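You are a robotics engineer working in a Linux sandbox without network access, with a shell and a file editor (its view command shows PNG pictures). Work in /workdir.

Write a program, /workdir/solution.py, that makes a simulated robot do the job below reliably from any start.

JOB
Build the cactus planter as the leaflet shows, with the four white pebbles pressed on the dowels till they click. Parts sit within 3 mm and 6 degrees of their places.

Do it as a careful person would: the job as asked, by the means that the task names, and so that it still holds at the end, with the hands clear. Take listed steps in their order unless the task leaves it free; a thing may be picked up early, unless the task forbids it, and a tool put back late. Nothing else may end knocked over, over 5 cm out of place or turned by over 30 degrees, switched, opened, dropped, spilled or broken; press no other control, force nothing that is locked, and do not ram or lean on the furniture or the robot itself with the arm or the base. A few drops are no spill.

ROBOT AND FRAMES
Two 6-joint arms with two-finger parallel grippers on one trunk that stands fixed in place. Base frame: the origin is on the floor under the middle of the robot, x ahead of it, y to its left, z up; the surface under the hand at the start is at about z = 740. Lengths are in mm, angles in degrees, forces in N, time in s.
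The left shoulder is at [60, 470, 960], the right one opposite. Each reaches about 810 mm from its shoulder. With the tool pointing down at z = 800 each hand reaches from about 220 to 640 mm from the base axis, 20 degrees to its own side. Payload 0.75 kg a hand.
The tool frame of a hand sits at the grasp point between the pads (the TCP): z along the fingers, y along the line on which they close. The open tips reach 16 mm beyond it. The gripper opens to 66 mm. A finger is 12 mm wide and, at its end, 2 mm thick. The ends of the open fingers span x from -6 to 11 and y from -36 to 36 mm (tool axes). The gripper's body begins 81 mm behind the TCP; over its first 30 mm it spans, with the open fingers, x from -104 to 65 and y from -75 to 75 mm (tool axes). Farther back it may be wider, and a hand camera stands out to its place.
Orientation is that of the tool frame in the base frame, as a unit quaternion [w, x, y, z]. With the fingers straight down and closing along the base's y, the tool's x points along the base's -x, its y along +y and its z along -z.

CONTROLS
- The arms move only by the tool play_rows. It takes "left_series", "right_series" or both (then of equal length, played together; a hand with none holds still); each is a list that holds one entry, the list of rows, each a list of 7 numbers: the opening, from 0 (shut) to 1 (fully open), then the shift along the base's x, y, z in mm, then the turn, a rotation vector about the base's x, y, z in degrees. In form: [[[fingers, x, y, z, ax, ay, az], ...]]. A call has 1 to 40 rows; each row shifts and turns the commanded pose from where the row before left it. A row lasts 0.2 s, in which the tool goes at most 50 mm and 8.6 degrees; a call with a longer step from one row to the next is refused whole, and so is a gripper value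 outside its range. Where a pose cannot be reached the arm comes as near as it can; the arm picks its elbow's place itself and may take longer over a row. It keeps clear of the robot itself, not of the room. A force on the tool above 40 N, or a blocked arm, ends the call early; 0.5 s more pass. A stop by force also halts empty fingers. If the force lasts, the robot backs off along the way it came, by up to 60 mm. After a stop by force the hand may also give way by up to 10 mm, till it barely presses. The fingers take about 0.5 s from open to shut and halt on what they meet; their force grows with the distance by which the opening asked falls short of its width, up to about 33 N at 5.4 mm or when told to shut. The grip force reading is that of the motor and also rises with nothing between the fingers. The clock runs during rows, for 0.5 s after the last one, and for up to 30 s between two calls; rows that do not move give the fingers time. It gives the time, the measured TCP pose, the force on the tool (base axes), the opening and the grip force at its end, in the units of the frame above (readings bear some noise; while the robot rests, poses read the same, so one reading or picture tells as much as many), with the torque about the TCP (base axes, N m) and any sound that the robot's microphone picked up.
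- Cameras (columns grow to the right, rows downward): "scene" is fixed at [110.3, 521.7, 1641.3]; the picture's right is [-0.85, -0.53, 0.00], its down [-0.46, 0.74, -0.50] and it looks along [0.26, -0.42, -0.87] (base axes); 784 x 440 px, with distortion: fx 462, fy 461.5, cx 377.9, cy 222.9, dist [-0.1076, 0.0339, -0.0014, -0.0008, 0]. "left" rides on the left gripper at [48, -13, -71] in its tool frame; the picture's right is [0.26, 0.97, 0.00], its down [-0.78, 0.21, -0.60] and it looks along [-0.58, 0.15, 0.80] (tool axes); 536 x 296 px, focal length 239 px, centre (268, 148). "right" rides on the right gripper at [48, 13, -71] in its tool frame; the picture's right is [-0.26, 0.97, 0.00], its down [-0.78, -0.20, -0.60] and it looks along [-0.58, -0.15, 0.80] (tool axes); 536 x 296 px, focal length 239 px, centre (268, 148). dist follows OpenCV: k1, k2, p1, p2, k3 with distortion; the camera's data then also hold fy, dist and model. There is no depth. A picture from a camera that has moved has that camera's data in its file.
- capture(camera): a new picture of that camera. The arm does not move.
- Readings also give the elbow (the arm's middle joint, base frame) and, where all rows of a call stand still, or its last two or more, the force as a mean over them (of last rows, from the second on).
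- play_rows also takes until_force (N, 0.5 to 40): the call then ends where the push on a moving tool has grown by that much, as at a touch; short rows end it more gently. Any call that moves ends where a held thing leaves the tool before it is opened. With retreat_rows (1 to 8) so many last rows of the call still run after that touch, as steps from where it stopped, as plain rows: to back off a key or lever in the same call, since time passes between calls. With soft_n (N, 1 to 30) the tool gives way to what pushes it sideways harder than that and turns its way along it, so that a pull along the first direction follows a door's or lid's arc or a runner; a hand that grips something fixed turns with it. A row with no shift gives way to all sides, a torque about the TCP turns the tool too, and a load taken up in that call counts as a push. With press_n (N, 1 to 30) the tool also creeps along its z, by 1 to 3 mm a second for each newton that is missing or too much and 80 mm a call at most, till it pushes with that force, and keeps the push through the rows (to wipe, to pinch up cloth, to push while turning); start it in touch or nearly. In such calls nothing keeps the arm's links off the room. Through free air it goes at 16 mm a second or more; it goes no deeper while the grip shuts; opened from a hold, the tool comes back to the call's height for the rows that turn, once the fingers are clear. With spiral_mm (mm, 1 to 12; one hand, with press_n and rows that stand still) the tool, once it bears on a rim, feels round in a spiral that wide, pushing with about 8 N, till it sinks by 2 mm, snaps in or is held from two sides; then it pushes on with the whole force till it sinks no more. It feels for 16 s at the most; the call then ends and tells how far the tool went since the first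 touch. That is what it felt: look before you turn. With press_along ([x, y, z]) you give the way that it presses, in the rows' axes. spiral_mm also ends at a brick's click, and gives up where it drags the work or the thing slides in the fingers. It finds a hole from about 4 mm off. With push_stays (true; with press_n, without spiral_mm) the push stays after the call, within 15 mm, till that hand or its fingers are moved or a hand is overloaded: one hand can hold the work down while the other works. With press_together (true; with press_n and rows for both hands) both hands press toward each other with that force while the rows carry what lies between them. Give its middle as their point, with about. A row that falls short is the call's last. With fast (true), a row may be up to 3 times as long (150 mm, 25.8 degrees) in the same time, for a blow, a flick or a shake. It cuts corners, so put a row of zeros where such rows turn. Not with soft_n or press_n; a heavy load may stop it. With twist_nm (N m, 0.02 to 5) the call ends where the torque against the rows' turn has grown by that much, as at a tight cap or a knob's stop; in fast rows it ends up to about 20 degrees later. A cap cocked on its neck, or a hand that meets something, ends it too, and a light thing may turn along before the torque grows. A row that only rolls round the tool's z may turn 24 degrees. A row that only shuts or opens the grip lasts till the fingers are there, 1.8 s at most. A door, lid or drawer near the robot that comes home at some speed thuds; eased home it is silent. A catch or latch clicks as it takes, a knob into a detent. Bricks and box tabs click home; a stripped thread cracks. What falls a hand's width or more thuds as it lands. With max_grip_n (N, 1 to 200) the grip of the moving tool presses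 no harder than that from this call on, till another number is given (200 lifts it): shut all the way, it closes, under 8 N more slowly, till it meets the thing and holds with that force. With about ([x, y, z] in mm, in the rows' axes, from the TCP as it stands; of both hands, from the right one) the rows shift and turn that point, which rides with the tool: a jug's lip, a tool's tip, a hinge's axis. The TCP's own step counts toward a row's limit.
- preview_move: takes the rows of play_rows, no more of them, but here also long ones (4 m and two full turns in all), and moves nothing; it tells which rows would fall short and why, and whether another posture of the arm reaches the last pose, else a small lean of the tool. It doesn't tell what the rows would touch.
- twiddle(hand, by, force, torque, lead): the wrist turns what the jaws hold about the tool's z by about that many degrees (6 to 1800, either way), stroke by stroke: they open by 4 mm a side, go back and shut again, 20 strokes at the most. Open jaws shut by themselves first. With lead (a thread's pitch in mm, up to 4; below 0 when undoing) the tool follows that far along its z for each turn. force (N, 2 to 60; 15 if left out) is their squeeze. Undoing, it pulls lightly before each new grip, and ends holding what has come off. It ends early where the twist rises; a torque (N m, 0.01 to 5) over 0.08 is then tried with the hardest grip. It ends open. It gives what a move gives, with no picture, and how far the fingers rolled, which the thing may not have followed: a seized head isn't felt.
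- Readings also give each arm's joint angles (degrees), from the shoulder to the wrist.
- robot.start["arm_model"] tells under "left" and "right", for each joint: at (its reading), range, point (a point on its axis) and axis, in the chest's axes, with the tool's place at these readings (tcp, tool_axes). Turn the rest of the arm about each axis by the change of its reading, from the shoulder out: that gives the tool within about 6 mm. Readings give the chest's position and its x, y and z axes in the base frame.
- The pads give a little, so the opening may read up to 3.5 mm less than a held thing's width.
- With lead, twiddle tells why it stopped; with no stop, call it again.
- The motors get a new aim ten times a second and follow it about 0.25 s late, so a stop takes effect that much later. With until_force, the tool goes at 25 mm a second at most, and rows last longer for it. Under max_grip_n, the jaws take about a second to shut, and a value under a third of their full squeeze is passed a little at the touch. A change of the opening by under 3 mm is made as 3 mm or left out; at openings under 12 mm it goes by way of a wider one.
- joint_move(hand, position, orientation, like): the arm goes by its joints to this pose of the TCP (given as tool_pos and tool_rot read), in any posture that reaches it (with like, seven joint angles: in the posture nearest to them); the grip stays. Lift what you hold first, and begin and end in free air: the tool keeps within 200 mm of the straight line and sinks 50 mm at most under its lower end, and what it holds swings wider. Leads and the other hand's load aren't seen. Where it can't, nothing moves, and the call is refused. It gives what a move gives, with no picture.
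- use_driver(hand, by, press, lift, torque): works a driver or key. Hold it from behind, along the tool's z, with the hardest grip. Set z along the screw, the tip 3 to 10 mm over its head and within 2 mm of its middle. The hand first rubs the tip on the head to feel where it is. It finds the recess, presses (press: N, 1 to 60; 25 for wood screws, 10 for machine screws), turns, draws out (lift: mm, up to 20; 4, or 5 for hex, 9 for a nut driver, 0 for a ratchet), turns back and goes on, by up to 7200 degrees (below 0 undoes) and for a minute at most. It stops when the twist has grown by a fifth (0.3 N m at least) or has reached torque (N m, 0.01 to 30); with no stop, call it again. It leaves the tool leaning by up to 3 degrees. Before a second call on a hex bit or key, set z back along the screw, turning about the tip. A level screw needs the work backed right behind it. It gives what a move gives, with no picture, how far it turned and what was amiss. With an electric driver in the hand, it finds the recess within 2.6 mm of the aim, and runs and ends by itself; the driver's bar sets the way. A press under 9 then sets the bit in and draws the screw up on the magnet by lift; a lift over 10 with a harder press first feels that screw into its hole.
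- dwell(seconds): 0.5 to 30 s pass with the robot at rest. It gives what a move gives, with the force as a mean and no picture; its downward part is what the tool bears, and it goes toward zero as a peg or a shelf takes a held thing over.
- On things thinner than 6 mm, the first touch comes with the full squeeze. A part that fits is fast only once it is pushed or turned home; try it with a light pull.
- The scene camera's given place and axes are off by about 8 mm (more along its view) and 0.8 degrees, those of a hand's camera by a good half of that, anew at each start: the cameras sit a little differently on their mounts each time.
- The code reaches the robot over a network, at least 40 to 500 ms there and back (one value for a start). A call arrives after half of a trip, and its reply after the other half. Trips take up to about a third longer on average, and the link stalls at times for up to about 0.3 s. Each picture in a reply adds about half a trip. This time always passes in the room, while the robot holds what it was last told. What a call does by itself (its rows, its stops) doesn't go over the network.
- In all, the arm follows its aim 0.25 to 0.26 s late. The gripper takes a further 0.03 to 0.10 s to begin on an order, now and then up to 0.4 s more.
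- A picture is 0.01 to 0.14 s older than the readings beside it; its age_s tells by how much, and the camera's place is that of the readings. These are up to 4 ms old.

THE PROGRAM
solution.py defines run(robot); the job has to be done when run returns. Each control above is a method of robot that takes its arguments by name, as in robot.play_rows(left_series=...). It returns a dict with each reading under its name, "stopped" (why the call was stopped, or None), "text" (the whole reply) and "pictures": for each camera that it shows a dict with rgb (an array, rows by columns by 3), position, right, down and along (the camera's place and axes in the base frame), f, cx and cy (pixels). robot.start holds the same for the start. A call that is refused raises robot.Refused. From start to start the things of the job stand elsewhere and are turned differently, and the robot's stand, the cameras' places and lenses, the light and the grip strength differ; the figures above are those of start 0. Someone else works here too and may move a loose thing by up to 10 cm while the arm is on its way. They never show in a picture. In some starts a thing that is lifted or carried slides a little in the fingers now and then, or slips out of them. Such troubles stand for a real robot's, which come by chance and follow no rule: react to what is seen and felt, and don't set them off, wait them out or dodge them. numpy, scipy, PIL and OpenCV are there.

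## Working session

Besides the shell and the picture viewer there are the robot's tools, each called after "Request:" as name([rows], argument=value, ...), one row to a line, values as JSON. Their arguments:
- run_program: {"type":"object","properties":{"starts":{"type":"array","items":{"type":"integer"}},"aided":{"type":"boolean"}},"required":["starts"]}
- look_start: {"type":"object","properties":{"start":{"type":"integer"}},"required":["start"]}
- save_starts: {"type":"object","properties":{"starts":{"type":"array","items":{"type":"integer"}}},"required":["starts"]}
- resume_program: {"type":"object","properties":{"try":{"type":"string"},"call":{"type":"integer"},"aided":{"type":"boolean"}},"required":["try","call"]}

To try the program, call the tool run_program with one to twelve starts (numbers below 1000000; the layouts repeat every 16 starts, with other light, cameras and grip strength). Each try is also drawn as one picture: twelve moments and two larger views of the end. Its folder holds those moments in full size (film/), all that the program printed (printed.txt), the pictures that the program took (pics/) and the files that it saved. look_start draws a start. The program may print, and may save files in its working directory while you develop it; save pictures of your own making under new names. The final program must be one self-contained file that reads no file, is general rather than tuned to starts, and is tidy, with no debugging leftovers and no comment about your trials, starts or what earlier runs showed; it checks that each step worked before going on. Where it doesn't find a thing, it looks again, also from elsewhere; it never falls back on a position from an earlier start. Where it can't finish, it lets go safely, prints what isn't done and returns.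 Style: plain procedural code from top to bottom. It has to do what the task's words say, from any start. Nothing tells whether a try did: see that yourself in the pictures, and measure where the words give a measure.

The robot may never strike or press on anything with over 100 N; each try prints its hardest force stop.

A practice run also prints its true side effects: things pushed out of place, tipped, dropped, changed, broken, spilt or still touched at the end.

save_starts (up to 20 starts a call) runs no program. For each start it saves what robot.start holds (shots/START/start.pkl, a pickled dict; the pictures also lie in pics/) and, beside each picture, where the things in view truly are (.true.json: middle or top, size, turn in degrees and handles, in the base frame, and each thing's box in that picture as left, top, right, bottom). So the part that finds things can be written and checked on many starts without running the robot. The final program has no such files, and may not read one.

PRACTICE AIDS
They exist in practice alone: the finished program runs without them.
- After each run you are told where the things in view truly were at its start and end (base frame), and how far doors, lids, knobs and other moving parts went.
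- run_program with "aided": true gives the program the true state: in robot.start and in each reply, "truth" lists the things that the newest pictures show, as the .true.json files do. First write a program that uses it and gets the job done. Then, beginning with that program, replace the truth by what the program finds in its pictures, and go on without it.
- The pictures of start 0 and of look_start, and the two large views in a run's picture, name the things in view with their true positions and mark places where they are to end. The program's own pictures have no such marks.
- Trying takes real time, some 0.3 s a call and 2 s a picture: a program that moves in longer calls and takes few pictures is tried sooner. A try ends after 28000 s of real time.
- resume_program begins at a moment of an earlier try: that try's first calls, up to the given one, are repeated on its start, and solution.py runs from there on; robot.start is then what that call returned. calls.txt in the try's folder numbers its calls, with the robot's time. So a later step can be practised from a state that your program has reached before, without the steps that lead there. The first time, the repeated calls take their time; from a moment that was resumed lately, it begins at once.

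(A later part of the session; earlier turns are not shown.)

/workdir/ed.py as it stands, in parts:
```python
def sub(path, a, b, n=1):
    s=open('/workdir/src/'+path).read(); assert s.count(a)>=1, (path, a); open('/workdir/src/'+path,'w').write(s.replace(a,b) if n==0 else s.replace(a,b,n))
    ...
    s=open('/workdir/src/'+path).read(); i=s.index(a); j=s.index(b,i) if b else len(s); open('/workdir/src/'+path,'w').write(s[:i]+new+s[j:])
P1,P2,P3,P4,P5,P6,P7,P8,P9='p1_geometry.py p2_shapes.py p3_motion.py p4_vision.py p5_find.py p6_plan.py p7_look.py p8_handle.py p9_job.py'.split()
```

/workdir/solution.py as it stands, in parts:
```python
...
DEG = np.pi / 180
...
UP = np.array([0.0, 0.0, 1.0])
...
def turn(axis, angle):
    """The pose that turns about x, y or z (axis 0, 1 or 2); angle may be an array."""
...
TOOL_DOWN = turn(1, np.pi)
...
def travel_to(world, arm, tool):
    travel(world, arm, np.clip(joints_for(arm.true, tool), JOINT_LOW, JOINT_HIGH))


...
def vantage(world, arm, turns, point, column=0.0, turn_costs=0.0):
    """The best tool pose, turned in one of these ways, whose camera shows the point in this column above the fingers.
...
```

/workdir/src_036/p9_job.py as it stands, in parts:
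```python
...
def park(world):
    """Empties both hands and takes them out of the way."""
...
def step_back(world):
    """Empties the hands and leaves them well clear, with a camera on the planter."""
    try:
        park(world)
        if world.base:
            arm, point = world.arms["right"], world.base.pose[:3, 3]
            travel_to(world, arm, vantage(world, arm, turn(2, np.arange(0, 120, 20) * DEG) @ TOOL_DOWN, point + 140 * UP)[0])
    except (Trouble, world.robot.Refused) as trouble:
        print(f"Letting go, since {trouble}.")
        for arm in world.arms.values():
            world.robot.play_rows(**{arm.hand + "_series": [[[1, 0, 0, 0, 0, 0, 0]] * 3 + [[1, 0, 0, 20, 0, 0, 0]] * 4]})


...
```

```bash
cd /workdir && python - <<'E'
from ed import *
sub('p9_job.py','''    """Empties the hands and leaves them well clear, with a camera on the planter."""
    try:
        park(world)
        if world.base:
            arm, point = world.arms["right"], world.base.pose[:3, 3]
            travel_to(world, arm, vantage(world, arm, turn(2, np.arange(0, 120, 20) * DEG) @ TOOL_DOWN, point + 140 * UP)[0])
''','''    """Empties the hands and leaves them well clear."""
    try:
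        park(world)
''')
E
./build.sh final && diff solution_036.py solution.py; python -c "import solution; print('imports', solution.run)"; (timeout 200 python stub.py 3 4 > v/o0.txt 2>&1 & timeout 200 python stub.py 7 15 > v/o1.txt 2>&1; wait); grep -v "^bed try" v/o0.txt v/o1.txt | cut -c1-220; grep -nE "#dev|say\(|open\(|pickle|truth|\.report|\.keep" solution.py; head -20 solution.py; tail -42 solution.py; cp solution.py solution_final.py
```

```text
2374c2374
<     """Empties the hands and leaves them well clear, with a camera on the planter."""
---
>     """Empties the hands and leaves them well clear."""
2377,2379d2376
<         if world.base:
<             arm, point = world.arms["right"], world.base.pose[:3, 3]
<             travel_to(world, arm, vantage(world, arm, turn(2, np.arange(0, 120, 20) * DEG) @ TOOL_DOWN, point + 140 * UP)[0])
imports <function run at 0x7fe348788180>
v/o0.txt:3 > peL0 baL0  loL1 loL0 shL1 shL1 loL1 loL1 peL2 peL0 peL0 peL0 beR2 flL7 roR3 taR0 taL0 beL0 beL0 beL0  | wrist 219 t 1539 cpu 37 ['The planter is built.']
v/o0.txt:4 baL0  loL1 loL0 shL1 shL1 loL1 loL0 peR4 peR3 peR2 peL0 beR1 roR1 taR1 flR0 taR0 beL0 beL0 beL0  | wrist 230 t 1485 cpu 32 ['The planter is built.']
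v/o1.txt:7 > flR4 > peR1 baL0  loL2 loL1 shL2 shL1 loL7 loL1 peR2 peR1 peR0 peR0 beR0 taR0 roR2 flR0 taR0 beR0 beR1 beR0  | wrist 210 t 1631 cpu 40 ['The planter is built.']
v/o1.txt:15 > loR2 baR0  loR0 loL0 > shL26 shL1 shL0 loL2 loL0 peR2 peR1 peR0 peR0 beR0 roR2 flR1 taR0 taR0 beR1 beR1 beR1  | wrist 214 t 1616 cpu 36 ['The planter is built.']
"""Builds the cactus planter: slats over the dowels, pebbles, gravel bed, cacti.

The hand cameras first survey the table. These pictures calibrate both arms and show
where the parts lie. Each part is then looked at from nearby, taken, put in its place
and checked. Lengths are in mm, angles in radians, poses are 4 x 4 matrices.
"""
from contextlib import suppress
from copy import copy
from itertools import product
from types import SimpleNamespace

import cv2
import numpy as np
from scipy.optimize import linear_sum_assignment
from scipy.spatial import ConvexHull
from scipy.spatial.transform import Rotation

cv2.setNumThreads(1)

DEG = np.pi / 180
            press_home(world, unclicked[0])
        elif seats_due(world):
            fill(world, *next_pair(world, seats_due(world)))
        else:
            straighten(world, seats[-1])


def step_back(world):
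    """Empties the hands and leaves them well clear."""
    try:
        park(world)
    except (Trouble, world.robot.Refused) as trouble:
        print(f"Letting go, since {trouble}.")
        for arm in world.arms.values():
            world.robot.play_rows(**{arm.hand + "_series": [[[1, 0, 0, 0, 0, 0, 0]] * 3 + [[1, 0, 0, 20, 0, 0, 0]] * 4]})


def run(robot):
    world = new_world(robot)
    wake(world)
    for _ in range(15):
        try:
            park(world)
            survey(world)
            if not open_seats(world):
                break
            if not riders(world, world.base):
                bring_base(world)
            build(world)
        except (Trouble, robot.Refused, np.linalg.LinAlgError) as trouble:
            print(f"Looking again, since {trouble}.")
            world.setbacks += 1
        if world.time > PATIENCE:
            break
    step_back(world)
    for seat in world.seats:
        if seat.thing is None:
            print(f"Not done: a {seat.kind} is not in its place.")
        elif not seat.done:
            print("Not done: a pebble was not heard to click." if seat.kind == "pebble" else f"Not done: the {seat.kind} sits askew.")
    if all(seat.thing and seat.done for seat in world.seats):
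        print("The planter is built.")
```

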